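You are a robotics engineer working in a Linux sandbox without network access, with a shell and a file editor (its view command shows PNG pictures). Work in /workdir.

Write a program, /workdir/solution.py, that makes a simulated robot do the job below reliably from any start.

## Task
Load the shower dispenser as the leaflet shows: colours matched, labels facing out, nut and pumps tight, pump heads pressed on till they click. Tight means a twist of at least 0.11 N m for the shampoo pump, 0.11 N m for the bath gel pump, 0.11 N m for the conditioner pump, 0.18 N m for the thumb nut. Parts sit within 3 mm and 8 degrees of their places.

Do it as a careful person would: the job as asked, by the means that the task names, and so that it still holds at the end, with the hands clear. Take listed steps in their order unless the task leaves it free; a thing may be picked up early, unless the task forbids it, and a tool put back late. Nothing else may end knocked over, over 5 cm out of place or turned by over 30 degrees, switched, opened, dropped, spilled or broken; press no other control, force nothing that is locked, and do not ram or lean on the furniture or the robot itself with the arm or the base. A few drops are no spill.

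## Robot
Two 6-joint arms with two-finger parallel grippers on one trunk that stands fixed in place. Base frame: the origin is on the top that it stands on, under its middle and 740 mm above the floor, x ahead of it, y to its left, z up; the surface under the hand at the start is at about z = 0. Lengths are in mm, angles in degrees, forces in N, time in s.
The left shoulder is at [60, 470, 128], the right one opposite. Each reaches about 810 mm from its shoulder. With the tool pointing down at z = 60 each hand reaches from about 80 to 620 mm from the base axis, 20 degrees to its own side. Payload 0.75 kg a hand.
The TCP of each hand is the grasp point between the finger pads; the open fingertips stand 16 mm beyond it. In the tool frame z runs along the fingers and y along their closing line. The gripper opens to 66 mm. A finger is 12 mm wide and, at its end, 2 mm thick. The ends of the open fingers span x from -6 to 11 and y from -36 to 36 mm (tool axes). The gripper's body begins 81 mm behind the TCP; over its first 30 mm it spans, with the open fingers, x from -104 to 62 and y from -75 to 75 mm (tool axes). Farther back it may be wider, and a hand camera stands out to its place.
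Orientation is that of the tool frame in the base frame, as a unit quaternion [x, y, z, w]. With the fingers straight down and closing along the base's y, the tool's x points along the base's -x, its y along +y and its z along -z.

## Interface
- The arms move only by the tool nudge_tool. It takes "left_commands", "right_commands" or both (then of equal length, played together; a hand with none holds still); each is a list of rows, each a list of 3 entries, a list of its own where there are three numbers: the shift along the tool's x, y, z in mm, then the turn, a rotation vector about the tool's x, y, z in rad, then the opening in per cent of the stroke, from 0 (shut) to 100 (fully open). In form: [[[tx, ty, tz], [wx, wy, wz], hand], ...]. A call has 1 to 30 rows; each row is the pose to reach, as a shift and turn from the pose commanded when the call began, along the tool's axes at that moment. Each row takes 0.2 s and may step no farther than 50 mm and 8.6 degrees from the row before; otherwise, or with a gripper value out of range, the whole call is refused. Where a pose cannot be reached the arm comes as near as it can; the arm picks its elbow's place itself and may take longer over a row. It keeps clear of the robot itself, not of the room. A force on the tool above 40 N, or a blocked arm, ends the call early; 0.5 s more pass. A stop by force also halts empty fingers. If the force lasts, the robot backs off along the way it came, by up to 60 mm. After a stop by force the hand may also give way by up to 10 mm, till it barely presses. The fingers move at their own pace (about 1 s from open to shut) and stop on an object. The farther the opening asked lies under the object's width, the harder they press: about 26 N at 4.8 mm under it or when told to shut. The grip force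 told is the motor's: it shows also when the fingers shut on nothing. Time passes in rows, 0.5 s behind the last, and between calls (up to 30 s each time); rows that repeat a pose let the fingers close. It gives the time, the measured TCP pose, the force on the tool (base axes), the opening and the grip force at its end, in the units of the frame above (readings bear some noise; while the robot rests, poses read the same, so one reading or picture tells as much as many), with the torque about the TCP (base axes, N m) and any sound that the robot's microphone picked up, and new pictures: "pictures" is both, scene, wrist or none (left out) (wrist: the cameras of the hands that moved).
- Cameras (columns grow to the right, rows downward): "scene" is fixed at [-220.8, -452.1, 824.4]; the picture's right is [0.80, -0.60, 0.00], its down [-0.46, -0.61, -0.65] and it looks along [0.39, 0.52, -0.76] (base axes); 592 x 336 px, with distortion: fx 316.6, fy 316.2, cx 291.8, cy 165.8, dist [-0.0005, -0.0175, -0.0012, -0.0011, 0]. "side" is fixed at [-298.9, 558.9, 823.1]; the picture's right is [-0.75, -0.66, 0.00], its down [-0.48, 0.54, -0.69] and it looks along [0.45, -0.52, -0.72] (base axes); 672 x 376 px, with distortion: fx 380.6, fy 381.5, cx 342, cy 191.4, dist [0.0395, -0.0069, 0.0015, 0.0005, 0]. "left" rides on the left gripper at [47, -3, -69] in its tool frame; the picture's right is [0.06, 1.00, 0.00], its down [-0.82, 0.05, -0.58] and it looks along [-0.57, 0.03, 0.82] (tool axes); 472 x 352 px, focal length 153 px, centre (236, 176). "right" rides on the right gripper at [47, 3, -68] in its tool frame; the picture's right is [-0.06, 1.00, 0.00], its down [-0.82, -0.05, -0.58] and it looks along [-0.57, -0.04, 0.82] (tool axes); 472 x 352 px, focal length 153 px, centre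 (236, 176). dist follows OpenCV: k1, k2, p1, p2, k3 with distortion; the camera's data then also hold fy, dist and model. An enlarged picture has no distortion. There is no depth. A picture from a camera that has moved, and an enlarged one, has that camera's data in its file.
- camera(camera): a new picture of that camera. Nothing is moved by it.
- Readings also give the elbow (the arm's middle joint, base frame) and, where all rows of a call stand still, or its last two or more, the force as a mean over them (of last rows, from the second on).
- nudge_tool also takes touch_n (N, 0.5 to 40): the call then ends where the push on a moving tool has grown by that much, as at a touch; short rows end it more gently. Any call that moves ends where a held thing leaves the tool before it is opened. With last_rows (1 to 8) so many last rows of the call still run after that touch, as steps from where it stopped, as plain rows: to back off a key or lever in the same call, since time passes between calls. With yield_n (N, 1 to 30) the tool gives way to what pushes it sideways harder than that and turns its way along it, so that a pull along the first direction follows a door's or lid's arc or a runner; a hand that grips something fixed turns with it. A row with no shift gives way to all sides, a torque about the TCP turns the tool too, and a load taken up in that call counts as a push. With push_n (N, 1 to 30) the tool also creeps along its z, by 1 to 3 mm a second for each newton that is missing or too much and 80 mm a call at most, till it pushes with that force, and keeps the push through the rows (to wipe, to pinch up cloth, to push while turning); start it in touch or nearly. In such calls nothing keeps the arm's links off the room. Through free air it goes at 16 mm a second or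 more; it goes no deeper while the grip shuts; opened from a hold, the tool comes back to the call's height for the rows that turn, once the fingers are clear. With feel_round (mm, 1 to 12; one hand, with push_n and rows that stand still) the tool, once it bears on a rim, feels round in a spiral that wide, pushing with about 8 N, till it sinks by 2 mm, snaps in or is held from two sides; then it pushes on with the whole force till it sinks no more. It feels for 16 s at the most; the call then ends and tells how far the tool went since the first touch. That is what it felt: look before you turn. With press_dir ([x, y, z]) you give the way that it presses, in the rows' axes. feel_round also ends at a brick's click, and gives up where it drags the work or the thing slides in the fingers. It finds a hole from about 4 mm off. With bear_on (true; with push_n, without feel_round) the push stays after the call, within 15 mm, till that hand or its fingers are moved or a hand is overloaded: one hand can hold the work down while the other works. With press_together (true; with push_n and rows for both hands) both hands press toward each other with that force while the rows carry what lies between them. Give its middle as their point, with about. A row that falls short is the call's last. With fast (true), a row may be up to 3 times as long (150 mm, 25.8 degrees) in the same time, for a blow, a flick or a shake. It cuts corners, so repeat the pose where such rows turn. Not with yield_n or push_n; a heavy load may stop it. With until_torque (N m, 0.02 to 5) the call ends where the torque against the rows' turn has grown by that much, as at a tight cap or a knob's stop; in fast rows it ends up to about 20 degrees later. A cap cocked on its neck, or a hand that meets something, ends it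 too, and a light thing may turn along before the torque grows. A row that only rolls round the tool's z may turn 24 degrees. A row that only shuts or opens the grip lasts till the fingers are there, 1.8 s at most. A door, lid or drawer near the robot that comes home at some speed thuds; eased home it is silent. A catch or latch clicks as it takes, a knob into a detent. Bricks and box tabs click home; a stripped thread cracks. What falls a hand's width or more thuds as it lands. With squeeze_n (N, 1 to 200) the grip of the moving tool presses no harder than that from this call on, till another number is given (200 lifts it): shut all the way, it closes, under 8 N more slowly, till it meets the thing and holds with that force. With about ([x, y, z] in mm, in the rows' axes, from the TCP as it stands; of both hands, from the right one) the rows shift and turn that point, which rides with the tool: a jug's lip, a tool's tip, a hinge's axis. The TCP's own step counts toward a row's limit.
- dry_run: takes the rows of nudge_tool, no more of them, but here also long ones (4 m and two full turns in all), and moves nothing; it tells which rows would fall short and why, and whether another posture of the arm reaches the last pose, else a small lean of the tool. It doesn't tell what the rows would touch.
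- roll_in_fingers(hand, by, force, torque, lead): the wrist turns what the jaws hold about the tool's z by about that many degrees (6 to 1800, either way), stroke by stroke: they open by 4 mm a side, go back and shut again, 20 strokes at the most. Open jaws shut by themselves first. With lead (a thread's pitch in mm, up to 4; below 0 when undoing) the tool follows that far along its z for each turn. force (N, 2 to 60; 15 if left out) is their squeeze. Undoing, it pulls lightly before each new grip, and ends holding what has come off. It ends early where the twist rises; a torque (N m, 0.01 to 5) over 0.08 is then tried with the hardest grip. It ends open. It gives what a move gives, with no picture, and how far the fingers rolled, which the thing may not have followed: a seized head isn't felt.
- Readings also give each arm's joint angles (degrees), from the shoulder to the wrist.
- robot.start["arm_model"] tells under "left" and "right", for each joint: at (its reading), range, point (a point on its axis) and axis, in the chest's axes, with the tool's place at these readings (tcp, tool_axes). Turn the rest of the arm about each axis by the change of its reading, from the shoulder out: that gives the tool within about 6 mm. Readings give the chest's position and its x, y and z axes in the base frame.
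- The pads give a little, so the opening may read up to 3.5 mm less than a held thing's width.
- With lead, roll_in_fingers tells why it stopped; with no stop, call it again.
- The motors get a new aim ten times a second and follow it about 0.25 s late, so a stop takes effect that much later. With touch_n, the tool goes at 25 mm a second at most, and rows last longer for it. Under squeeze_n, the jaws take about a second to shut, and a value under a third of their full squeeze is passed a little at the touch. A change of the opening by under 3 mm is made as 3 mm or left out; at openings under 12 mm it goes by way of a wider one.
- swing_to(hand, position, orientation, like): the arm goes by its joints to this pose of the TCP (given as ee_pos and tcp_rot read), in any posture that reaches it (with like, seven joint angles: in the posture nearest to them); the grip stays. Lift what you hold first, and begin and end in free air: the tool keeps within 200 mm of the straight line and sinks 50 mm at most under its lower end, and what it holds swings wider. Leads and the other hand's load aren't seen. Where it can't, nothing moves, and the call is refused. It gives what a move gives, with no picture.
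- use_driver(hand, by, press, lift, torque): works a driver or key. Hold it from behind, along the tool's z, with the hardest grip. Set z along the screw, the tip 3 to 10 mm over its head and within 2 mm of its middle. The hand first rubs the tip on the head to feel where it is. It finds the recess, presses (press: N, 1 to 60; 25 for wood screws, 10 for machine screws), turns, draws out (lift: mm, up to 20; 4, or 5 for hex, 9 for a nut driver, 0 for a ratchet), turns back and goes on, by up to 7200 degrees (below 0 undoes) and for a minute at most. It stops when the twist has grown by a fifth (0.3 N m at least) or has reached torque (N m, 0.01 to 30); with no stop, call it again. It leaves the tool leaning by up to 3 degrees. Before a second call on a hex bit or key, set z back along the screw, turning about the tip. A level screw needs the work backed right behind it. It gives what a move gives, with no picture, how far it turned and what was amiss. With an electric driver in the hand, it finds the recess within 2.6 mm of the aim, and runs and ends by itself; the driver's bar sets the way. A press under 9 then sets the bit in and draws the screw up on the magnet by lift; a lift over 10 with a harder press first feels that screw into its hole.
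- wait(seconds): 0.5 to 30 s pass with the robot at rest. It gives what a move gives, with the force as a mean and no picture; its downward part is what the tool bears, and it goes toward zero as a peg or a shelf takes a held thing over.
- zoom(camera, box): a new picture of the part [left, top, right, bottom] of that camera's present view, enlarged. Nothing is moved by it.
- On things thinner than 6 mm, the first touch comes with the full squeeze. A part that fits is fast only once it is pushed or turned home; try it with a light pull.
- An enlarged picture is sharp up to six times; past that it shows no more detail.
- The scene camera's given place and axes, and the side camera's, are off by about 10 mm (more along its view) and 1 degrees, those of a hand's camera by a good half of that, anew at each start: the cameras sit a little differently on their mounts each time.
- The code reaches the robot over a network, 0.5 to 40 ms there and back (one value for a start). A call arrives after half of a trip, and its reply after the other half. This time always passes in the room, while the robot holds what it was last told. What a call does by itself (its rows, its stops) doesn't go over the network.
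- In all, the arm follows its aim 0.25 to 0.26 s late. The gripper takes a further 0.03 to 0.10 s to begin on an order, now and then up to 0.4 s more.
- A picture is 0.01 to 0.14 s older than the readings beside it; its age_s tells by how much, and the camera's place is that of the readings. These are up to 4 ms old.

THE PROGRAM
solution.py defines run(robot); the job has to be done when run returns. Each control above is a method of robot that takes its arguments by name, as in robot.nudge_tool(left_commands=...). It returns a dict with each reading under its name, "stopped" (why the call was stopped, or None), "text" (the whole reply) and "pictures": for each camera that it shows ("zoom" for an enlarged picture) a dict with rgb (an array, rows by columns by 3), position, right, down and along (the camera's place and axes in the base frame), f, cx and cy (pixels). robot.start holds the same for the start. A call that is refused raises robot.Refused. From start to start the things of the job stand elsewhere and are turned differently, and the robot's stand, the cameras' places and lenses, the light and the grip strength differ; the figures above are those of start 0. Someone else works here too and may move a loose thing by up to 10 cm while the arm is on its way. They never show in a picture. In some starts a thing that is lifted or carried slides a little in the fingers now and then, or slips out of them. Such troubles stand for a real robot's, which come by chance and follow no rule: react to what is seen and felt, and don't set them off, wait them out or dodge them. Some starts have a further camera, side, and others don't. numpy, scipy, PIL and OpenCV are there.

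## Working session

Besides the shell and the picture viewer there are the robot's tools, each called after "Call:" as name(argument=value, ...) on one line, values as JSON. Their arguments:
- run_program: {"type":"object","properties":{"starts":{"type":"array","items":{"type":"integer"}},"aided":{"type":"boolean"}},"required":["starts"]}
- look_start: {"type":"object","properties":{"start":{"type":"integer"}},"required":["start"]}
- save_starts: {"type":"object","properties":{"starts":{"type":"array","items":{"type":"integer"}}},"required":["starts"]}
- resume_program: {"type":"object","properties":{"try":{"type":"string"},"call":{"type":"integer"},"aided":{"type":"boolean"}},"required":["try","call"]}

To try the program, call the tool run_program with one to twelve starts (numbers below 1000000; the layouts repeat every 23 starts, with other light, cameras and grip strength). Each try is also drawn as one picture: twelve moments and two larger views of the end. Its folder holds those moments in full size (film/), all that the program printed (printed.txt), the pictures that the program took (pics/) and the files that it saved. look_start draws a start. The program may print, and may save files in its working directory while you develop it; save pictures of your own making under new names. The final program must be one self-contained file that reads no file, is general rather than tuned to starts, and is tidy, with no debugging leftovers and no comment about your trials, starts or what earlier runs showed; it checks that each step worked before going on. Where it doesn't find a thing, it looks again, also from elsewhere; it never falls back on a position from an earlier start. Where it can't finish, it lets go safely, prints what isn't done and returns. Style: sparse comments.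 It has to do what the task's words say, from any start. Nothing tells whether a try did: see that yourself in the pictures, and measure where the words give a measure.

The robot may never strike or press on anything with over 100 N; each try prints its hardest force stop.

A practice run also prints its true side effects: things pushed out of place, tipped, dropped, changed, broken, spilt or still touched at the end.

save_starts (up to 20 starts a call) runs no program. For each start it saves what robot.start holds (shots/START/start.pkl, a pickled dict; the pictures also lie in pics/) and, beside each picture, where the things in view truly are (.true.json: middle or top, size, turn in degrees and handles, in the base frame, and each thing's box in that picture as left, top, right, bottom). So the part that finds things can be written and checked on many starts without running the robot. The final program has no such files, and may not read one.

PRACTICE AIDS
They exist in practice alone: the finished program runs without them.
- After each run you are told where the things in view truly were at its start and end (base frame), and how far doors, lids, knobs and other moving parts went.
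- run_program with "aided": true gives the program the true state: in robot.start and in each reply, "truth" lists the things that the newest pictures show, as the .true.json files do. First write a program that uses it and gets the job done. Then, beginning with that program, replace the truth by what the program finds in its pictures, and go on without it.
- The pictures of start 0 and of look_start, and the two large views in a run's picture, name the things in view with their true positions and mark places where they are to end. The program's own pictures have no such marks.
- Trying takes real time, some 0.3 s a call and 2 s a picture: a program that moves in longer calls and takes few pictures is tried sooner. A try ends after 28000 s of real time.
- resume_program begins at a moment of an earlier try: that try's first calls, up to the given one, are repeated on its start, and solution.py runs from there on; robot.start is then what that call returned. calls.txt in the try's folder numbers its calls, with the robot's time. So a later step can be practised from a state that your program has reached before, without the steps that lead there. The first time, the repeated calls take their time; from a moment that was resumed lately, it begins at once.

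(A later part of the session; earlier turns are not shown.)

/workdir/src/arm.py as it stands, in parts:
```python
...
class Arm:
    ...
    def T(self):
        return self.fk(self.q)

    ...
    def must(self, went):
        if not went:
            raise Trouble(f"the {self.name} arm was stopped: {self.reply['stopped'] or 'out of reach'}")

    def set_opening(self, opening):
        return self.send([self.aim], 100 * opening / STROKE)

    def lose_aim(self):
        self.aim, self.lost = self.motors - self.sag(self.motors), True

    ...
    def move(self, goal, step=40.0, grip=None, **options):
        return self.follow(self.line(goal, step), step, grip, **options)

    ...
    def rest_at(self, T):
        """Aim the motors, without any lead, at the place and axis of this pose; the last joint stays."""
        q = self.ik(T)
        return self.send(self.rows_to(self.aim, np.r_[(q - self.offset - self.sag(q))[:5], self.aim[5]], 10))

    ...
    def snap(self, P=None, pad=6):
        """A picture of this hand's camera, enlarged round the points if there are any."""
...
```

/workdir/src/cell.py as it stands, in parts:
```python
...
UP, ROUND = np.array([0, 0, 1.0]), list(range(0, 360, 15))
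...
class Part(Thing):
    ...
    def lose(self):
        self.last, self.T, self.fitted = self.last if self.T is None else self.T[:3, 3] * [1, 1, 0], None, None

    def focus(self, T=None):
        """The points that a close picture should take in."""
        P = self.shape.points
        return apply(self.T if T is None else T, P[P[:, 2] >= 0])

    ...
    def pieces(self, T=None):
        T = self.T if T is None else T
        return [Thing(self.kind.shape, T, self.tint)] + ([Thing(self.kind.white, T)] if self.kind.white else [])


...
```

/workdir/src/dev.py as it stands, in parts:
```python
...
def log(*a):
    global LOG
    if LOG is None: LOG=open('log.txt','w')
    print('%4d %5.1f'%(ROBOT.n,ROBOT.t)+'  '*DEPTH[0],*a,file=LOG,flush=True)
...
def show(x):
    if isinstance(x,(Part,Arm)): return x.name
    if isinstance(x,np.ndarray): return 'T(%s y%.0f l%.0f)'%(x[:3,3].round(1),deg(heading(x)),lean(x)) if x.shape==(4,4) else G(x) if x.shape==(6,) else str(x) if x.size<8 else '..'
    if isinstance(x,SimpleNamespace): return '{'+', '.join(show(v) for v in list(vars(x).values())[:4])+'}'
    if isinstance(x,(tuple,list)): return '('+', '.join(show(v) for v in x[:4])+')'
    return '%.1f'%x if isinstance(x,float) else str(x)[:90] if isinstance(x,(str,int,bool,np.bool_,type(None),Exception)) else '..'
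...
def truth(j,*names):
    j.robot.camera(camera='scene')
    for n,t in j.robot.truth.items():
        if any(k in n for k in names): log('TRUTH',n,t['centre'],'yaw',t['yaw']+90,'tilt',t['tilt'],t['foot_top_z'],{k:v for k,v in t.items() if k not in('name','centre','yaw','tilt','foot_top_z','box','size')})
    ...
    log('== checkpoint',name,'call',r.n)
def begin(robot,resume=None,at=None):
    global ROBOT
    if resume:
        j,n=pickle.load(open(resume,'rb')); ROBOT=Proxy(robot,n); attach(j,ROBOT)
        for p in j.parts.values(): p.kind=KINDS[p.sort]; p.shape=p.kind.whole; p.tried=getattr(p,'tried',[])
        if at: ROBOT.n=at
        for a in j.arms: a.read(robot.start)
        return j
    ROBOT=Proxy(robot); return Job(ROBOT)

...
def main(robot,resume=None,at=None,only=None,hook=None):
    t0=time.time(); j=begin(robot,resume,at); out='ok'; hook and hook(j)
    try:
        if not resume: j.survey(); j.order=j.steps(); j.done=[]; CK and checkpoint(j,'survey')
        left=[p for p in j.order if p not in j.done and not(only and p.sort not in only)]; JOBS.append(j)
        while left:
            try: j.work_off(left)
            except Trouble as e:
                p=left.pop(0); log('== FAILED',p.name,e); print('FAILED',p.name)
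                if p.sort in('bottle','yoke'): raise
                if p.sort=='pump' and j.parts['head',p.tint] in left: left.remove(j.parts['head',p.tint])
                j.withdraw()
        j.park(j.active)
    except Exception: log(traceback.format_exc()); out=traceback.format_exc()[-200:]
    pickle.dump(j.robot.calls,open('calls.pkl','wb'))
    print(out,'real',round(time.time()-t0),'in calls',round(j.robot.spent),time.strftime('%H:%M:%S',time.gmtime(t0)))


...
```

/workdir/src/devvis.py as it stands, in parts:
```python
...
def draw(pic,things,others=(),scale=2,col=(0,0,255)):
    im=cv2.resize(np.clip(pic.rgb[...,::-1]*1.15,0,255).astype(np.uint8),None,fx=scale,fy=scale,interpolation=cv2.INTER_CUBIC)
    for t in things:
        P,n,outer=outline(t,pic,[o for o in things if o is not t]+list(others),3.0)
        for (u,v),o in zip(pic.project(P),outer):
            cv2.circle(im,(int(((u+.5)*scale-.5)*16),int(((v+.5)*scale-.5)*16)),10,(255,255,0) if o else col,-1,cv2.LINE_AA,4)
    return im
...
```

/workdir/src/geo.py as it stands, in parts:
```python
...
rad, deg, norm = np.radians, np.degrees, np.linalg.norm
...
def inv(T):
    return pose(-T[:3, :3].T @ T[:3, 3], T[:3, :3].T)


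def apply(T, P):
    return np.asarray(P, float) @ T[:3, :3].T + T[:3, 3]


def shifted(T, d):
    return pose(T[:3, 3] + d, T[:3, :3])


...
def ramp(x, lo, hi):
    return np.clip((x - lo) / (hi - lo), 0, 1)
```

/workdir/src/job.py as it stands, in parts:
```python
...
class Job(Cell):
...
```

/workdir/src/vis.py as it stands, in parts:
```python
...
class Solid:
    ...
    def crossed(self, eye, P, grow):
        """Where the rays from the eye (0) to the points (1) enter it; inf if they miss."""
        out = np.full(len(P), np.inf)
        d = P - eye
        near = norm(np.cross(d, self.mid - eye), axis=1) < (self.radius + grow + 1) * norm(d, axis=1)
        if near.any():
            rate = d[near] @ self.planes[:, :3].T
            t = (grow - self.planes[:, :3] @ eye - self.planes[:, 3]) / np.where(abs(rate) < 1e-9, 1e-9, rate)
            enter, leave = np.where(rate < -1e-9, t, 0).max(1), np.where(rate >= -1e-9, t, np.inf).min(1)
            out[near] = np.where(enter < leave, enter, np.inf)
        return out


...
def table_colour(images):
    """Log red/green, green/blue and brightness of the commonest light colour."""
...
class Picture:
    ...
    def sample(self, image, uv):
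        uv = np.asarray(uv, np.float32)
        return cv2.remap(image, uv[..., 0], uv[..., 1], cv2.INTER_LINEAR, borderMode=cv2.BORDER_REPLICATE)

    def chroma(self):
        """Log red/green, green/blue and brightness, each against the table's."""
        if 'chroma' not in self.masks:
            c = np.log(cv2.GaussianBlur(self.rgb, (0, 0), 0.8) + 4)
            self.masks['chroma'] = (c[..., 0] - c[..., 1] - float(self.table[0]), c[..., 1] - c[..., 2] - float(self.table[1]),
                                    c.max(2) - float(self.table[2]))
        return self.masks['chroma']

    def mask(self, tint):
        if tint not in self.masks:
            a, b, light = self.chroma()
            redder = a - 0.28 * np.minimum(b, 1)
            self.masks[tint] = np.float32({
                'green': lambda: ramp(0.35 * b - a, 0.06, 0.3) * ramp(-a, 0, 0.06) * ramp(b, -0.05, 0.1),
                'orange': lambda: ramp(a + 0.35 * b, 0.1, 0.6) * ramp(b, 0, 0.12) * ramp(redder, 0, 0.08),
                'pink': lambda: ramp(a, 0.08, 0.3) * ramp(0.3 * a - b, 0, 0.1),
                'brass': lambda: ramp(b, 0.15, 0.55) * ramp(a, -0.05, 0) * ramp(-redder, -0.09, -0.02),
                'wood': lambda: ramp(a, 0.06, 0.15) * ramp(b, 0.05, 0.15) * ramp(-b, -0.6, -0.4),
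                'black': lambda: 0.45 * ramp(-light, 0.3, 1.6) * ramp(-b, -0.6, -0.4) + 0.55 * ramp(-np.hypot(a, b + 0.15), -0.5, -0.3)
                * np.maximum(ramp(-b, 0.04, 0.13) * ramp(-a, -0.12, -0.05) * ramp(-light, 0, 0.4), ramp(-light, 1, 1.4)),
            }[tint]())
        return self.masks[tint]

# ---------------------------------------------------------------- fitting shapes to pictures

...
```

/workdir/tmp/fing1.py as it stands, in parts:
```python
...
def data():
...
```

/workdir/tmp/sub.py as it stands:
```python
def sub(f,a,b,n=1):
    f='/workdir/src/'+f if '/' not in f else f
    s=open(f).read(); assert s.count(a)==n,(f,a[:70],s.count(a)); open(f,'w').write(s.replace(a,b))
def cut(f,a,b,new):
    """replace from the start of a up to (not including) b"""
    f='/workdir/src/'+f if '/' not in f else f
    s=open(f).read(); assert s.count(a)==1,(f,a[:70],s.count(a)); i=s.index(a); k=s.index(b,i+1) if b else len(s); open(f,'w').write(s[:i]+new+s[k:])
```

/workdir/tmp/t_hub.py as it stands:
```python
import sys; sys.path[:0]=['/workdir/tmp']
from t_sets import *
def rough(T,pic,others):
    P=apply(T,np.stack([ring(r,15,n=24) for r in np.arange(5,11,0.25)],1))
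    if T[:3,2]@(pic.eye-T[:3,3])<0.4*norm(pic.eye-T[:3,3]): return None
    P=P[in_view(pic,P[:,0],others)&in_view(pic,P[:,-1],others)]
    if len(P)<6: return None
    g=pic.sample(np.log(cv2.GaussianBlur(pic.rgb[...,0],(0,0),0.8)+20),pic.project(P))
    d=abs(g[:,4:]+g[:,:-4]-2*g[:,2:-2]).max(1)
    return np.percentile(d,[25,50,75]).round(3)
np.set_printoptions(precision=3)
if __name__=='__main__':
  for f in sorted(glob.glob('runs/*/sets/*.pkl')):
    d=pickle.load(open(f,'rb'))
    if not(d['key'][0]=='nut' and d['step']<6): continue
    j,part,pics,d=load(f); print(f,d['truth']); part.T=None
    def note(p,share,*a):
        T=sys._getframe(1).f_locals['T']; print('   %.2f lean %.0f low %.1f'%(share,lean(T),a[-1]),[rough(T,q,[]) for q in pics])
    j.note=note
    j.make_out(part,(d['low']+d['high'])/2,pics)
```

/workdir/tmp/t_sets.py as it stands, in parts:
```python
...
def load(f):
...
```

```bash
cd /workdir; cat src/find.py src/calib.py; du -s runs/* | sort -n | tail -5; du -sh runs/053_start100/*; free -m; ps aux --sort=-rss | head -5 | cut -c1-200
```

```text
from calib import *


# ---------------------------------------------------------------- finding things

def contrast(thing, pic, others=()):
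    """How well the thing's colour fills its outline and ends there."""
    P, normal, outer = outline(thing, pic, [pic.fingers, *others], 1.5)
    if outer.sum() < 8:
        return None
    uv, normal, m = pic.project(P[outer])[None], normal[outer], pic.mask(thing.tint)
    reach = max(1.5, 0.14 * norm(uv[0].std(0)))
    return float((pic.sample(m, uv - reach * normal) - pic.sample(m, uv + reach * normal)).mean())


def in_view(pic, P, others=()):
    ok = pic.inside(pic.project(P), 5)
    for other in [pic.fingers, *others]:
        if ok.any():
            ok[ok] = ~other.hides(pic.eye, P[ok], 2)
    return ok


def candidates(thing, rest, pics, others):
    """Poses, resting so, that put the thing on a patch of its colour in most pictures."""
    P = apply(rest, thing.shape.cloud(70))
    core, size = P.mean(0), np.sqrt(2 * P.var(0).sum())
    spots = []
    for pic in pics:
        _, _, stats, middles = cv2.connectedComponentsWithStats(np.uint8(pic.mask(thing.tint) > 0.42))
        p = pic.on_level(middles[1:], core[2])
        area = stats[1:, 4] / (pic.f * size / np.maximum((p - pic.eye) @ pic.T[:3, 2], 1)) ** 2
        p = p[(area > 0.2) & (area < 6) & (norm(p - pic.eye, axis=1) < 650) & (stats[1:, 4] > 5)]
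        spots += list(p[in_view(pic, p, others)])
    if not spots:
        return
    spots, count = np.array(spots), len(P)
    P = np.vstack([P, apply(rest, thing.shape.cloud(50, 12, 24))])
    turns = np.array([rz(a) for a in rad(np.arange(0, 360, 15))])
    Q = spots[:, None, None] + ((P - core) @ turns.transpose(0, 2, 1))[None]
    cover, seen = np.zeros(Q.shape[:2]), np.full(len(spots), 0.7)
    for pic in pics:
        weight = in_view(pic, spots, others) * (350 / np.maximum(norm(spots - pic.eye, axis=1), 350)) ** 3
        m = pic.sample(pic.mask(thing.tint), pic.project(Q).reshape(len(spots), -1, 2)).reshape(Q.shape[:3])
        cover, seen = cover + weight[:, None] * (m[..., :count].mean(2) - 0.8 * m[..., count:].mean(2)), seen + weight
    cover /= seen[:, None]
    for _ in range(4):
        i, k = np.unravel_index(cover.argmax(), cover.shape)
        if cover[i, k] > 0.08:
            yield pose(spots[i] - turns[k] @ core, turns[k]) @ rest, spots[i], size
        cover[norm(spots - spots[i], axis=1) < size] = 0


def detect(thing, rest, pics, others, allowed):
    """The likeliest pose of a thing that rests so, and a score for it (0 to 1)."""
    best = None, 0.0
    for T, spot, size in candidates(thing, rest, pics, others):
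        near = sorted((p for p in pics if in_view(p, spot[None], others)[0]), key=lambda p: norm(p.eye - spot))[:4]
        x, _ = rough_fit([thing.at(T)], near, spread(3 + size / 6, 2, 0.3, 14), spot, others, 200)
        T = motion(x, spot) @ T
        scores = [c for c in (contrast(thing.at(T), p, others) for p in near) if c is not None]
        score = sum(scores) / (len(scores) + 0.5)
        if score > best[1] and allowed(T):
            best = T, score
    return best


def evidence(thing, pic, P, others, backdrop):
    """How much of the thing's colour shows at the points (n x m x 3), and where nothing else can hide or feign it."""
    span = np.ptp(thing.shape.points, axis=0).max() * pic.f / min(350, norm(pic.eye - P.mean((0, 1))))
    closed = cv2.morphologyEx(pic.mask(thing.tint), cv2.MORPH_CLOSE, cv2.getStructuringElement(cv2.MORPH_ELLIPSE, (int(0.15 * span) * 2 + 1,) * 2))
    uv = pic.project(P)
    shown, valid = pic.sample(closed, uv), pic.inside(uv)
    valid[valid] = in_view(pic, P[valid], others)
    for other in backdrop:
        valid[valid] = ~other.hides(pic.eye, pic.on_level(uv[valid], 0), 4)
    return shown, valid


def patches(thing, pics, grid, others, backdrop):
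    """Middles of the places in a lattice where most pictures show the thing's colour; likeliest first."""
    span, total, seen = np.ptp(thing.shape.points, axis=0).max(), 0, 0.7
    for pic in pics:
        shown, valid = evidence(thing, pic, grid, others, backdrop)
        weight = valid * (350 / np.maximum(norm(grid - pic.eye, axis=2), 350)) ** 3
        total, seen = total + weight * ramp(shown, 0.3, 0.8), seen + weight
    spots, score = grid[total > 1.05], (total / seen)[total > 1.05]
    while len(spots) and score.max() > 0.3:
        near = norm(spots - spots[score.argmax()], axis=1) < span + 10
        yield np.average(spots[near], 0, np.maximum(score[near] - 0.75 * score.max(), 0))
        score[near] = 0


def postures(thing, pics, middle, spins, others, backdrop):
    """Poses near a middle, of any slant and unlike each other, whose shadow pictures match the thing's colour best."""
    shape = thing.shape
    core, cell = shape.cloud(70).mean(0), norm(np.ptp(shape.points, axis=0)) / 44
    turns = np.array([rz(a) @ ry(b) @ rz(c) for b in rad(range(0, 181, 12)) for c in spins
                      for a in np.linspace(0, 2 * np.pi, 1 + int(29 * np.sin(b)), endpoint=False)])
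    score, pull, hold = np.zeros(len(turns)), np.zeros((len(turns), 3)), 0.01 * np.eye(3)
    for pic in pics:
        axes = np.linalg.svd((middle - pic.eye)[None])[2][1:]
        way, cells = (middle - pic.eye) / norm(middle - pic.eye) ** 2, np.dstack(np.mgrid[-40:41, -40:41][::-1])
        shown, valid = evidence(thing, pic, middle + cell * cells @ axes, others, backdrop)
        field, hold = np.float32((shown - 0.55) * valid), hold + axes.T @ axes
        for k, R in enumerate(turns):
            shadow = np.zeros((57, 57), np.float32)
            for P in ((s.points - core) @ R.T for s in shape.solids):
                uv = P @ axes.T / (1 + P @ way)[:, None] / cell
                cv2.fillConvexPoly(shadow, cv2.convexHull(np.int32(16 * (0.98 * uv + 28))), 1, shift=4)
            _, best, _, at = cv2.minMaxLoc(cv2.matchTemplate(field, shadow, cv2.TM_CCORR))
            score[k], pull[k] = score[k] + best, pull[k] + cell * (np.array(at) - 12) @ axes
    for _ in range(6):
        k = score.argmax()
        yield pose(middle + np.linalg.solve(hold, pull[k]) - turns[k] @ core, turns[k])
        score[((turns * turns[k]).sum(1)[:, 2 * (len(spins) == 1):] > 0.85).all(1)] = -np.inf
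from arm import *


# ---------------------------------------------------------------- calibration

class Calibration:
    """Joint offsets and camera mounts of both arms, and the base's place, from views of base and fingers."""

    def __init__(self, arms):
        self.arms, self.views, self.x = arms, [], np.zeros(27)
        self.prior = np.diag(np.square(np.r_[np.tile(np.r_[rad([2.0] * 6), 4, 4, 6, rad([0.7] * 3)], 2), 500, 500, 3]))
        self.cov = self.prior

    @property
    def base(self):
        return pose([*self.x[24:26], 0], rz(self.x[26]))

    def rates(self, pic, pivot, joints=True, base=False):
        """How a point that is fixed in the picture moves with each unknown."""
        H, k = np.zeros((6, 27)), 12 * self.arms.index(pic.arm)
        if joints:
            H[:, k:k + 6] = pic.arm.jacobian(pic.motors + pic.arm.offset, apply(inv(pic.tool), pivot))
        H[:, k + 6:k + 12] = lever(pivot - pic.eye) @ np.kron(np.eye(2), pic.T[:3, :3])
        if base:
            H[:, 24:] = -lever(pivot - self.base[:3, 3])[:, [0, 1, 5]]
        return H

    def play(self, H):
        return H[:, np.r_[0:6, 12:18]] @ H[:, np.r_[0:6, 12:18]].T * rad(0.1) ** 2 + spread(0.25, 0.25, 0.08, 0.08)

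    def doubt(self, pic, pivot, **options):
        """Covariance of where a known thing appears to be in this picture."""
        H = self.rates(pic, pivot, **options)
        return H @ self.cov @ H.T + self.play(H)

    def add(self, pic, T, found, fingers=False):
        T = found.move @ T
        self.views.append((pic, inv(pic.T) @ T, apply(inv(T), found.pivot + found.x[:3]), found.info, fingers))
        for _ in range(3):
            A = np.linalg.inv(self.prior)
            b = -A @ np.r_[self.x[:24], 0, 0, 0]
            for pic, seen, point, info, fingers in self.views:
                pic.arm.place_picture(pic)
                seen, known = pic.T @ seen @ pose(point), (pic.tool if fingers else self.base) @ pose(point)
                H, miss = self.rates(pic, seen[:3, 3], not fingers, not fingers), gap(seen, known)
                W = np.linalg.solve(np.eye(6) + info @ self.play(H), info)
                W = W / (1 + miss @ W @ miss / 30) if _ else W
                A, b = A + H.T @ W @ H, b - H.T @ W @ miss
            self.cov = np.linalg.inv(A)
            self.x += self.cov @ b
            for arm, x in zip(self.arms, self.x[:24].reshape(2, 12)):
                arm.offset, arm.mount = x[:6].copy(), arm.given_mount @ pose(x[6:9], rot(x[9:]))
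        for view in self.views:
            view[0].arm.place_picture(view[0])

    def see_fingers(self, pic):
        pivot = apply(pic.tool, [0, 0, 12])
        found = fit([pic.fingers], [pic], self.doubt(pic, pivot, joints=False), pivot, rough=True)
        if found.share > 0.6:
            self.add(pic, pic.tool, found, True)
        return found.share > 0.6

    def see_base(self, pic, others=(), least=0.6):
        pivot = apply(self.base, [15, 0, 25])
        cov = 2 * self.doubt(pic, pivot, base=True)
        found = fit([Thing(BASE, self.base)], [pic], cov, pivot, [pic.fingers, *others], rough=np.trace(cov[:3, :3]) > 25)
        good = found.share > least and found.count > 150
        if good:
            self.add(pic, self.base, found)
        return good

    def find_base(self, pic):
        found, T = search_base(pic)
        good = found.share > 0.82 and found.count > 150
        if good:
            if not any(not view[4] for view in self.views):
                self.x[24:] = *(found.move @ T)[:2, 3], heading(found.move @ T)
            self.add(pic, T, found)
        return good


def search_base(pic):
    """Match the pockets' rims over the whole picture; gives the best fit and the pose that it started from."""
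    grid = np.stack(np.meshgrid(np.arange(-120, 440, 2.0), np.arange(-360, 360, 2.0), RIM), -1)[:, :, 0]
    uv = pic.project(grid)
    field = edge_field(pic.sample(pic.rgb, uv), 1.2) * np.float32(pic.inside(uv))[..., None]
    rims = np.array([e[:6] for e in BASE.edges if abs(e[2] - RIM) < 1]).reshape(-1, 2, 3)[..., :2]
    scores = []
    for yaw in rad(np.arange(0, 180, 4)):
        for scale in 0.46, 0.5, 0.54:
            template = np.zeros((111, 111, 2), np.float32)
            for a, b in rims @ rz(yaw)[:2, :2].T * scale + 55:
                turn = 2 * np.arctan2(*(b - a)[::-1])
                cv2.line(template, a.round().astype(int), b.round().astype(int), (-np.cos(turn), -np.sin(turn)))
            _, score, _, (u, v) = cv2.minMaxLoc(cv2.matchTemplate(field, template, cv2.TM_CCORR))
            scores.append((score / norm(template, axis=2).sum(), yaw, scale, grid[v + 55, u + 55]))
    _, yaw, scale, p = max(scores, key=lambda s: s[0])
    p, fits = pic.eye + (p - pic.eye) * 0.5 / scale, []
    for flip in 0, np.pi:
        T, A = pose(p - [0, 0, RIM], rz(yaw + flip)), lever(p - pic.eye)
        cov = spread(2, 2, 3, 2) + np.pad(np.outer(p - pic.eye, p - pic.eye) * 0.03 ** 2, (0, 3))
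        fits.append((fit([Thing(BASE, T)], [pic], cov, p, [pic.fingers], rough=True), T))
    return max(fits, key=lambda f: f[0].share)
1217992	runs/048_start30
1218472	runs/050_start53
1221168	runs/050_start51
1226652	runs/047_start28
1248664	runs/047_start23
28K	runs/053_start100/calls.txt
2.4M	runs/053_start100/film
1.2M	runs/053_start100/film.png
78M	runs/053_start100/pics
4.0K	runs/053_start100/printed.txt
100K	runs/053_start100/solution.py
               total        used        free      shared  buff/cache   available
Mem:            3984         431        3377          13         453        3552
Swap:              0           0           0
USER       PID %CPU %MEM    VSZ   RSS TTY      STAT START   TIME COMMAND
root         1  0.7  0.3  67428 15412 ?        S<Ll Dec25   6:00 /process_api --firecracker-init --addr 0.0.0.0:2024 --max-ws-buffer-size 32768 --block-local-connections --log-vsock-port 5002 --contro
agent     7894  0.0  0.1   7112  4236 ?        R    01:42   0:00 ps aux --sort=-rss
agent      445  0.0  0.0   6028  3500 ?        Ss   Dec25   0:01 bash /dev/fd/3
```

```bash
cd /workdir; python - <<'E'
import cv2,glob,collections
c=collections.Counter()
for f in sorted(glob.glob('runs/053_start100/pics/*.png'))[:60]: c[cv2.imread(f).shape]+=1
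print(c)
E
ls runs | head -100 | tr '\n' ' '; du -sh runs/050_start52/*; /usr/bin/time -v python -c "
import sys; sys.path.insert(0,'src'); import job" 2>&1 | grep -i 'maximum res'; python -c "
import sys,resource; sys.path.insert(0,'src')
import numpy; print(resource.getrusage(0).ru_maxrss/1024)
import cv2; print(resource.getrusage(0).ru_maxrss/1024)
import scipy.spatial, scipy.spatial.transform; print(resource.getrusage(0).ru_maxrss/1024)
import job; print(resource.getrusage(0).ru_maxrss/1024)"; cat src/geo.py | head -30; grep -n "runs/" tmp/t_*.py | cut -c1-160
```

```text
Counter({(352, 472, 3): 58, (336, 592, 3): 1, (376, 672, 3): 1})
003_start1 004_start1 005_start10 006_start0 007_start0 008_start0 008_start1 008_start9 009_start0 009_start22 009_start4 010_start0 011_start1 011_start10 011_start11 011_start18 011_start21 011_start22 011_start3 011_start5 012_start4 013_start0 013_start4 014_start4 015_start4 016_start4 017_start4 018_start4 019_start4 020_start4 021_start4 022_start0 022_start1 022_start10 022_start22 023_start22 024_start22 025_start22 026_start10 027_start0 027_start10 027_start14 027_start22 027_start3 027_start7 028_start0 028_start10 028_start14 028_start3 029_start11 029_start2 029_start5 029_start9 030_start1 030_start4 030_start6 030_start7 031_start4 032_start4 033_start4 034_start4 035_start4 036_start1 036_start10 036_start14 036_start2 036_start22 036_start4 036_start7 036_start9 037_start4 038_start4 039_start4 040_start4 041_start4 042_start1 042_start10 042_start3 042_start4 042_start5 042_start7 043_start4 044_start10 044_start4 045_start10 045_start4 046_start4 047_start23 047_start24 047_start25 047_start26 047_start27 047_start28 047_start29 047_start30 047_start31 047_start32 047_start33 047_start34 048_start30 4.7M	runs/050_start52/calls.pkl
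72K	runs/050_start52/calls.txt
81M	runs/050_start52/ck_bottle_green.pkl
78M	runs/050_start52/ck_bottle_orange.pkl
74M	runs/050_start52/ck_bottle_pink.pkl
106M	runs/050_start52/ck_head_orange.pkl
110M	runs/050_start52/ck_head_pink.pkl
99M	runs/050_start52/ck_pump_orange.pkl
102M	runs/050_start52/ck_pump_pink.pkl
70M	runs/050_start52/ck_survey.pkl
85M	runs/050_start52/ck_yoke_black.pkl
2.6M	runs/050_start52/film
1.2M	runs/050_start52/film.png
52M	runs/050_start52/fits
296K	runs/050_start52/log.txt
140M	runs/050_start52/pics
4.0K	runs/050_start52/printed.txt
18M	runs/050_start52/sets
4.0K	runs/050_start52/solution.py
27.5703125
42.73046875
77.265625
82.3671875
import contextlib
import functools
import itertools
from types import SimpleNamespace

import cv2
import numpy as np
from scipy.spatial import ConvexHull, cKDTree
from scipy.spatial.transform import Rotation

rad, deg, norm = np.radians, np.degrees, np.linalg.norm


# ---------------------------------------------------------------- geometry

def rot(v):
    return cv2.Rodrigues(np.asarray(v, float))[0]


def rotvec(R):
    return Rotation.from_matrix(R).as_rotvec()


def rx(a):
    return rot([a, 0, 0])


def ry(a):
    return rot([0, a, 0])

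tmp/t_base.py:8:    L=pickle.load(open(f'runs/011_start{s}/log.pkl','rb')); r=R(); r.start=L[0][2]
tmp/t_dbg.py:4:j,n=pickle.load(open('runs/050_start52/ck_yoke_black.pkl','rb'))
tmp/t_foot.py:4:j,n=pickle.load(open('runs/036_start4/ck_head_green.pkl','rb'))
tmp/t_hub.py:13:  for f in sorted(glob.glob('runs/*/sets/*.pkl')):
tmp/t_hub2.py:8:    j,part,pics,d=load(f'runs/050_start52/sets/{n:03d}.pkl'); part.T=None
tmp/t_out.py:2:files=[f for a in sys.argv[1:] for f in sorted(glob.glob(f'/workdir/runs/{a.split(":")[0]}*/sets/{"%03d"%int(a.split(":")[1]) if ":" in a else "*
tmp/t_route.py:4:j,n=pickle.load(open('runs/045_start4/ck_nut_brass.pkl','rb'))
tmp/t_sets.py:19:        r,n=a.split(':'); j,part,pics,d=load(glob.glob(f'/workdir/runs/{r}*/sets/{int(n):03d}.pkl')[-1])
tmp/t_show.py:4:    r,n=a.split(':'); j,part,pics,d=load(glob.glob(f'/workdir/runs/{r}*/sets/{int(n):03d}.pkl')[-1])
tmp/t_view.py:5:j,n=pickle.load(open('runs/036_start7/ck_bottle_orange.pkl','rb'))
tmp/t_view.py:7:fs=sorted((f for f in glob.glob('runs/036_start7/pics/*_zoom.json')),key=lambda f:int(f.split('/')[-1].split('_')[0]))
```

```bash
cd /workdir; find runs -name 'ck_*.pkl' -not -path 'runs/050_start52/*' -delete; for d in runs/0[0-4]*; do rm -rf $d/pics $d/fits $d/film; done; df -h /workdir | tail -1; du -sh runs; cat tmp/sub.py; grep -n "masks\|\.rgb" src/*.py tmp/t_sets.py tmp/t_hub.py tmp/t_plan.py tmp/t_fall.py | cut -c1-170; sed -n 60,101p src/geo.py
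```

```text
/dev/vda        252G  5.5G   76G   7% /
3.9G	runs
def sub(f,a,b,n=1):
    f='/workdir/src/'+f if '/' not in f else f
    s=open(f).read(); assert s.count(a)==n,(f,a[:70],s.count(a)); open(f,'w').write(s.replace(a,b))
def cut(f,a,b,new):
    """replace from the start of a up to (not including) b"""
    f='/workdir/src/'+f if '/' not in f else f
    s=open(f).read(); assert s.count(a)==1,(f,a[:70],s.count(a)); i=s.index(a); k=s.index(b,i+1) if b else len(s); open(f,'w').write(s[:i]+new+s[k:])
src/calib.py:86:    field = edge_field(pic.sample(pic.rgb, uv), 1.2) * np.float32(pic.inside(uv))[..., None]
src/cell.py:93:                light = pic.sample(np.log(cv2.GaussianBlur(pic.rgb[..., 0], (0, 0), 0.8) + 20), pic.project(P))
src/cell.py:229:            arm.table = table_colour([p.rgb for p in shots])
src/cell.py:240:            pic.table, pic.masks = arm.table, {}
src/dev.py:31:        if SAVE>1: pickle.dump(([(t.T,t.tint,t.shape) for t in things],[(np.uint8(p.rgb),p.T,p.f,p.centre,p.table) for p in pics],cov,pivot,[(o.T,o.tint,o.s
src/dev.py:79:    for p in j.shots+[q for x in j.parts.values() for q in x.shots]: p.masks={}
src/dev.py:80:    for v in j.calib.views: v[0].masks={}
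src/dev.py:136:def strip(p): return dict(rgb=np.uint8(p.rgb),T=p.T,f=p.f,centre=p.centre,table=p.table,tool=p.tool,opening=p.opening)
src/devvis.py:3:    im=cv2.resize(np.clip(pic.rgb[...,::-1]*1.15,0,255).astype(np.uint8),None,fx=scale,fy=scale,interpolation=cv2.INTER_CUBIC)
src/job.py:172:                pale = np.log(pic.rgb[..., 1] + 4) - 0.6 * pic.mask(part.tint)
src/vis.py:131:        self.rgb = np.asarray(data['rgb'], np.float32)
src/vis.py:132:        self.h, self.w = self.rgb.shape[:2]
src/vis.py:135:        self.table, self.masks = table, {}
src/vis.py:162:        if 'chroma' not in self.masks:
src/vis.py:163:            c = np.log(cv2.GaussianBlur(self.rgb, (0, 0), 0.8) + 4)
src/vis.py:164:            self.masks['chroma'] = (c[..., 0] - c[..., 1] - float(self.table[0]), c[..., 1] - c[..., 2] - float(self.table[1]),
src/vis.py:166:        return self.masks['chroma']
src/vis.py:169:        if tint not in self.masks:
src/vis.py:172:            self.masks[tint] = np.float32({
src/vis.py:181:        return self.masks[tint]
src/vis.py:241:    c = sum(pic.sample(pic.rgb, line + k * along) for k in (-1.3, 0, 1.3)) / 3
src/vis.py:290:                    score += 2 * (pic.sample(edge_field(pic.rgb, 0.5 * blur), uv) * doubled).sum((1, 2))
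tmp/t_sets.py:13:        q=Picture.__new__(Picture); q.rgb=np.float32(p['rgb']); q.h,q.w=q.rgb.shape[:2]; q.T,q.f,q.centre,q.table,q.tool,q.masks=p['T'],p['f'],p['centre'
tmp/t_sets.py:20:        ims=[np.uint8(p.rgb[...,::-1]) for p in pics[:3]]; ms=[np.uint8(np.dstack([p.mask(part.tint)]*3)*255) for p in pics[:3]]
tmp/t_hub.py:8:    g=pic.sample(np.log(cv2.GaussianBlur(pic.rgb[...,0],(0,0),0.8)+20),pic.project(P))


def gap(A, B):
    """Shift and turn that take pose B to pose A."""
    return np.r_[A[:3, 3] - B[:3, 3], rotvec(A[:3, :3] @ B[:3, :3].T)]


def skew(v):
    return np.array([[0, -v[2], v[1]], [v[2], 0, -v[0]], [-v[1], v[0], 0]])


def lever(d):
    """Refers a small shift and turn to a point that lies d farther on."""
    A = np.eye(6)
    A[:3, 3:] = -skew(d)
    return A


def spread(xy, z, tilt, turn):
    return np.diag(np.square([xy, xy, z, rad(tilt), rad(tilt), rad(turn)]))


def heading(T):
    return np.arctan2(T[1, 0], T[0, 0])


def lean(T):
    return deg(np.arccos(np.clip(T[2, 2], -1, 1)))


def upright(T, z):
    return pose([*T[:2, 3], z], rz(heading(T)))


def lattice(low, high, step):
    """Points that fill a box, as upright columns."""
    P = np.stack(np.meshgrid(*(np.arange(a, b, step) for a, b in zip(low, high))), -1)
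    return P.reshape(-1, *P.shape[2:])


def ramp(x, lo, hi):
    return np.clip((x - lo) / (hi - lo), 0, 1)
```

```bash
cd /workdir; cat > tmp/e23.py <<'E'
import sys; sys.path.insert(0,'/workdir/tmp')
from sub import *
sub('vis.py','''        self.rgb = np.asarray(data['rgb'], np.float32)
        self.h, self.w = self.rgb.shape[:2]
''','''        self.pixels, self.table = np.asarray(data['rgb'], np.uint8), table
        self.h, self.w = self.pixels.shape[:2]
''')
sub('vis.py','''        self.table, self.masks = table, {}

    @property
''','''
    @property
    def rgb(self):
        return np.float32(self.pixels)

    @property
''')
cut('vis.py','    def chroma(self):','# ---------------------------------------------------------------- fitting','''    def chroma(self):
        """Log red/green, green/blue and brightness, each against the table's."""
        c = np.log(cv2.GaussianBlur(self.rgb, (0, 0), 0.8) + 4)
        return [x - float(usual) for x, usual in zip((c[..., 0] - c[..., 1], c[..., 1] - c[..., 2], c.max(2)), self.table)]

    @functools.lru_cache(20)
    def mask(self, tint):
        a, b, light = self.chroma()
        redder = a - 0.28 * np.minimum(b, 1)
        return np.float32({
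            'green': lambda: ramp(0.35 * b - a, 0.06, 0.3) * ramp(-a, 0, 0.06) * ramp(b, -0.05, 0.1),
            'orange': lambda: ramp(a + 0.35 * b, 0.1, 0.6) * ramp(b, 0, 0.12) * ramp(redder, 0, 0.08),
            'pink': lambda: ramp(a, 0.08, 0.3) * ramp(0.3 * a - b, 0, 0.1),
            'brass': lambda: ramp(b, 0.15, 0.55) * ramp(a, -0.05, 0) * ramp(-redder, -0.09, -0.02),
            'wood': lambda: ramp(a, 0.06, 0.15) * ramp(b, 0.05, 0.15) * ramp(-b, -0.6, -0.4),
            'black': lambda: 0.45 * ramp(-light, 0.3, 1.6) * ramp(-b, -0.6, -0.4) + 0.55 * ramp(-np.hypot(a, b + 0.15), -0.5, -0.3)
            * np.maximum(ramp(-b, 0.04, 0.13) * ramp(-a, -0.12, -0.05) * ramp(-light, 0, 0.4), ramp(-light, 1, 1.4)),
        }[tint]())


''')
sub('vis.py','''        near = norm(np.cross(d, self.mid - eye), axis=1) < (self.radius + grow + 1) * norm(d, axis=1)
        if near.any():
''','''        close = np.flatnonzero(norm(np.cross(d, self.mid - eye), axis=1) < (self.radius + grow + 1) * norm(d, axis=1))
        for near in (close[k:k + 4000] for k in range(0, len(close), 4000)):
''')
sub('vis.py','''    c = sum(pic.sample(pic.rgb, line + k * along) for k in (-1.3, 0, 1.3)) / 3
''','''    rgb = pic.rgb
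    c = sum(pic.sample(rgb, line + k * along) for k in (-1.3, 0, 1.3)) / 3
''')
sub('cell.py','pic.table, pic.masks = arm.table, {}','pic.table = arm.table')
sub('cell.py','table_colour([p.rgb for p in shots])','table_colour([p.pixels for p in shots])')
sub('dev.py','''    for p in j.shots+[q for x in j.parts.values() for q in x.shots]: p.masks={}
    for v in j.calib.views: v[0].masks={}
''','')
sub('dev.py',"print(out,'real',","import resource; print(out,'MB',resource.getrusage(0).ru_maxrss//1024,'real',")
sub('dev.py',"def begin(robot","""def _setstate(p,d):
    if 'rgb' in d: d['pixels']=np.uint8(d.pop('rgb')); d.pop('masks',0)
    p.__dict__.update(d)
Picture.__setstate__=_setstate
def begin(robot""")
sub('/workdir/tmp/t_sets.py',"q.rgb=np.float32(p['rgb'])","q.pixels=p['rgb']")
E
python tmp/e23.py; sed -n 1,16p tmp/t_sets.py | cut -c1-260; cat tmp/t_hub.py | cut -c1-220; python -c "
import pickle; d=pickle.load(open('shots/0/start.pkl','rb')); print(d['pictures']['left']['rgb'].dtype)"
```

```text
import sys,glob,pickle,time; sys.path[:0]=['/workdir/src']
from job import *
from devvis import draw
np.set_printoptions(suppress=True,linewidth=200,precision=1)
MID={'bottle':[0,0,63],'pump':[0,0,-33.3],'head':[-10.6,0,10.5],'yoke':[22,0,2.5],'nut':[0,0,7.5]}
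START=pickle.load(open('/workdir/shots/0/start.pkl','rb'))
def load(f):
    d=pickle.load(open(f,'rb')); j=Job(SimpleNamespace(start=START)); B=d['base']; j.calib.x[24:]=*B[:2,3],heading(B)
    for k,T in d['parts'].items(): j.parts[k].T=T
    j.fixed+=[Thing(RACK,T,'wood') for T in d['fixed'][1:]]
    pics=[]
    for p in d['pics']:
        q=Picture.__new__(Picture); q.pixels=p['rgb']; q.h,q.w=q.rgb.shape[:2]; q.T,q.f,q.centre,q.table,q.tool,q.masks=p['T'],p['f'],p['centre'],p['table'],p['tool'],{}
        q.fingers=Thing(finger_shape(p['opening']),q.tool,'black'); pics.append(q)
    return j,j.parts[d['key']],pics,d
if __name__=='__main__':
import sys; sys.path[:0]=['/workdir/tmp']
from t_sets import *
def rough(T,pic,others):
    P=apply(T,np.stack([ring(r,15,n=24) for r in np.arange(5,11,0.25)],1))
    if T[:3,2]@(pic.eye-T[:3,3])<0.4*norm(pic.eye-T[:3,3]): return None
    P=P[in_view(pic,P[:,0],others)&in_view(pic,P[:,-1],others)]
    if len(P)<6: return None
    g=pic.sample(np.log(cv2.GaussianBlur(pic.rgb[...,0],(0,0),0.8)+20),pic.project(P))
    d=abs(g[:,4:]+g[:,:-4]-2*g[:,2:-2]).max(1)
    return np.percentile(d,[25,50,75]).round(3)
np.set_printoptions(precision=3)
if __name__=='__main__':
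  for f in sorted(glob.glob('runs/*/sets/*.pkl')):
    d=pickle.load(open(f,'rb'))
    if not(d['key'][0]=='nut' and d['step']<6): continue
    j,part,pics,d=load(f); print(f,d['truth']); part.T=None
    def note(p,share,*a):
        T=sys._getframe(1).f_locals['T']; print('   %.2f lean %.0f low %.1f'%(share,lean(T),a[-1]),[rough(T,q,[]) for q in pics])
    j.note=note
    j.make_out(part,(d['low']+d['high'])/2,pics)
uint8
```

```bash
cd /workdir; cat > solution.py <<'E'
import sys; sys.path.insert(0,'/workdir/src')
import dev
from dev import *
dev.SAVE=1; dev.FINELOG=False
N=[0]
def peek(j,arm,tag):
    part=j.parts['nut','brass']; pic=arm.snap(part.focus(arm.T@arm.hold),30); N[0]+=1
    t=j.robot.truth.get('thumb nut')
    log('PEEK',tag,'model',show(arm.T@arm.hold),'mid',apply(arm.T@arm.hold,[0,0,7.5]),'truth',t['centre'],t['tilt'],t['yaw']+90,t['foot_top_z'],'op',arm.opening)
    cv2.imwrite('peek%02d.png'%N[0],draw(pic,part.pieces(arm.T@arm.hold),[],1))
def let_go(self, arm, rise=45):
    part = arm.held
    peek(self,arm,'before')
    arm.rest_at(arm.T)
    peek(self,arm,'rested')
    arm.set_opening(arm.grasp.width + 8)
    peek(self,arm,'open')
    hold=arm.hold; T=arm.T@hold
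    part.T, part.shots, arm.held = arm.T @ arm.hold, [], None
    arm.must(arm.move(shifted(arm.T, rise * UP), 15))
    arm.hold=inv(arm.T)@T; peek(self,arm,'up')
    if N[0]>7: raise SystemError
Job.let_go=let_go
def hook(j):
    j.parts['nut','brass'].lose(); j.active=j.arms[1]
    for a in j.arms: a.lose_aim()
def run(robot):
    main(robot,'/workdir/runs/050_start52/ck_yoke_black.pkl',352,only=('nut',),hook=hook)
E
```

```text
(no output)
```

Call:
resume_program(try="050_start52", call=352, aided=true)

```text
start 52: the program ran to its end; ended at 380 s after 145 calls; force stops 0; side effects: none; picture: runs/054_start52/film.png
truly, at the start (base frame, mm): square shampoo bottle middle [132.0, 347.0, 63.0], turned -57.0 degrees; square bath gel bottle middle [188.0, 240.0, 63.0], turned -116.0 degrees; square conditioner bottle middle [311.0, 335.0, 63.0], turned -89.0 degrees; locking yoke middle [25.0, 191.0, 3.0], turned -63.0 degrees; thumb nut middle [-4.0, -151.0, 8.0], turned -122.0 degrees; shampoo pump middle [220.0, -282.0, 79.0], turned -90.0 degrees; bath gel pump middle [220.0, -158.0, 79.0], turned -90.0 degrees; conditioner pump middle [220.0, -220.0, 79.0], turned -90.0 degrees; shampoo pump head middle [147.0, -191.0, 11.0], turned -72.0 degrees; bath gel pump head middle [133.0, -278.0, 11.0], turned -99.0 degrees; conditioner pump head middle [130.0, -97.0, 11.0], turned -116.0 degrees; leaflet middle [475.0, 59.0, 133.0], turned -81.0 degrees
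truly, at the end (base frame, mm): square shampoo bottle middle [159.0, 111.0, 71.0], turned -90.0 degrees; square bath gel bottle middle [159.0, 51.0, 71.0], turned -90.0 degrees; square conditioner bottle middle [159.0, -9.0, 71.0], turned -90.0 degrees; locking yoke middle [181.0, 52.0, 116.0], turned -90.0 degrees; thumb nut middle [20.0, -160.0, 8.0], turned 10.0 degrees; shampoo pump middle [220.0, -282.0, 79.0], turned -90.0 degrees; bath gel pump middle [220.0, -158.0, 79.0], turned -90.0 degrees; conditioner pump middle [220.0, -220.0, 79.0], turned -90.0 degrees; shampoo pump head middle [147.0, -191.0, 11.0], turned -72.0 degrees; bath gel pump head middle [133.0, -278.0, 11.0], turned -99.0 degrees; conditioner pump head middle [130.0, -97.0, 11.0], turned -116.0 degrees
dir/src/job.py", line 327, in set_down
    self.let_go(arm)
    ~~~~~~~~~~~^^^^^
  File "solution.py", line 22, in let_go
    if N[0]>7: raise SystemError
               ^^^^^^^^^^^^^^^^^
SystemError
 MB 216 real 108 in calls 88 01:43:47
```

```bash
cd /workdir/runs/054_start52; grep -E 'PEEK|set_down|> take' log.txt | cut -c1-220; python - <<'E'
import cv2,numpy as np
im=[cv2.imread('peek%02d.png'%k) for k in range(1,9)]
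cv2.imwrite('/workdir/tmp/a.png',cv2.resize(np.vstack([np.hstack(im[:4]),np.hstack(im[4:])]),None,fx=.8,fy=.8,interpolation=cv2.INTER_AREA))
E
```

```text
 391 286.6         > take right nut {T([ 7.6  0.  -2.6] y0 l50), 26.4, 12, T([0. 0. 0.] y0 l0)}
 409 308.0         > set_down right T([  12.5 -160.    13.2] y135 l90)
 421 323.8           PEEK before model T([  11.  -159.1   11.7] y-49 l90) mid [  18.5  -159.05   11.69] truth [18.0, -158.0, 14.0] 92 220.0 [-1.0, 28.0] op 25.9
 423 324.6           PEEK rested model T([  10.9 -159.2   11.6] y-47 l90) mid [  18.41 -159.14   11.59] truth [18.0, -158.0, 14.0] 92 220.0 [-1.0, 28.0] op 25.9
 425 325.9           PEEK open model T([  11.  -159.2   11.6] y-48 l90) mid [  18.5  -159.14   11.59] truth [18.0, -161.0, 13.0] 90 180.0 [-3.0, 30.0] op 33.8
 427 327.1           PEEK up model T([  11.  -159.2   11.6] y-48 l90) mid [  18.5  -159.14   11.59] truth [18.0, -161.0, 13.0] 90 180.0 [-3.0, 30.0] op 33.8
 462 351.8         > take right nut {T([-8.6  2.3 16.9] y-15 l140), 26.4, 11, T([0. 0. 0.] y0 l0)}
 479 366.7         > set_down right T([  20. -160.    0.] y0 l0)
 491 377.0           PEEK before model T([  20.5 -160.8   -2. ] y0 l0) mid [  20.49 -160.81    5.48] truth [20.0, -160.0, 8.0] 3 99.0 [0.0, 16.0] op 25.8
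 493 377.8           PEEK rested model T([  20.5 -160.7   -1.9] y0 l0) mid [  20.48 -160.69    5.58] truth [20.0, -160.0, 8.0] 3 99.0 [0.0, 16.0] op 25.8
 495 378.8           PEEK open model T([  20.5 -160.7   -1.9] y0 l0) mid [  20.48 -160.69    5.58] truth [20.0, -160.0, 8.0] 0 100.0 [0.0, 15.0] op 34.8
 497 380.0           PEEK up model T([  20.5 -160.7   -1.9] y0 l0) mid [  20.48 -160.69    5.58] truth [20.0, -160.0, 8.0] 0 100.0 [0.0, 15.0] op 34.8
    self.set_down(way.arm, way.goal)
  File "/workdir/src/job.py", line 327, in set_down
```

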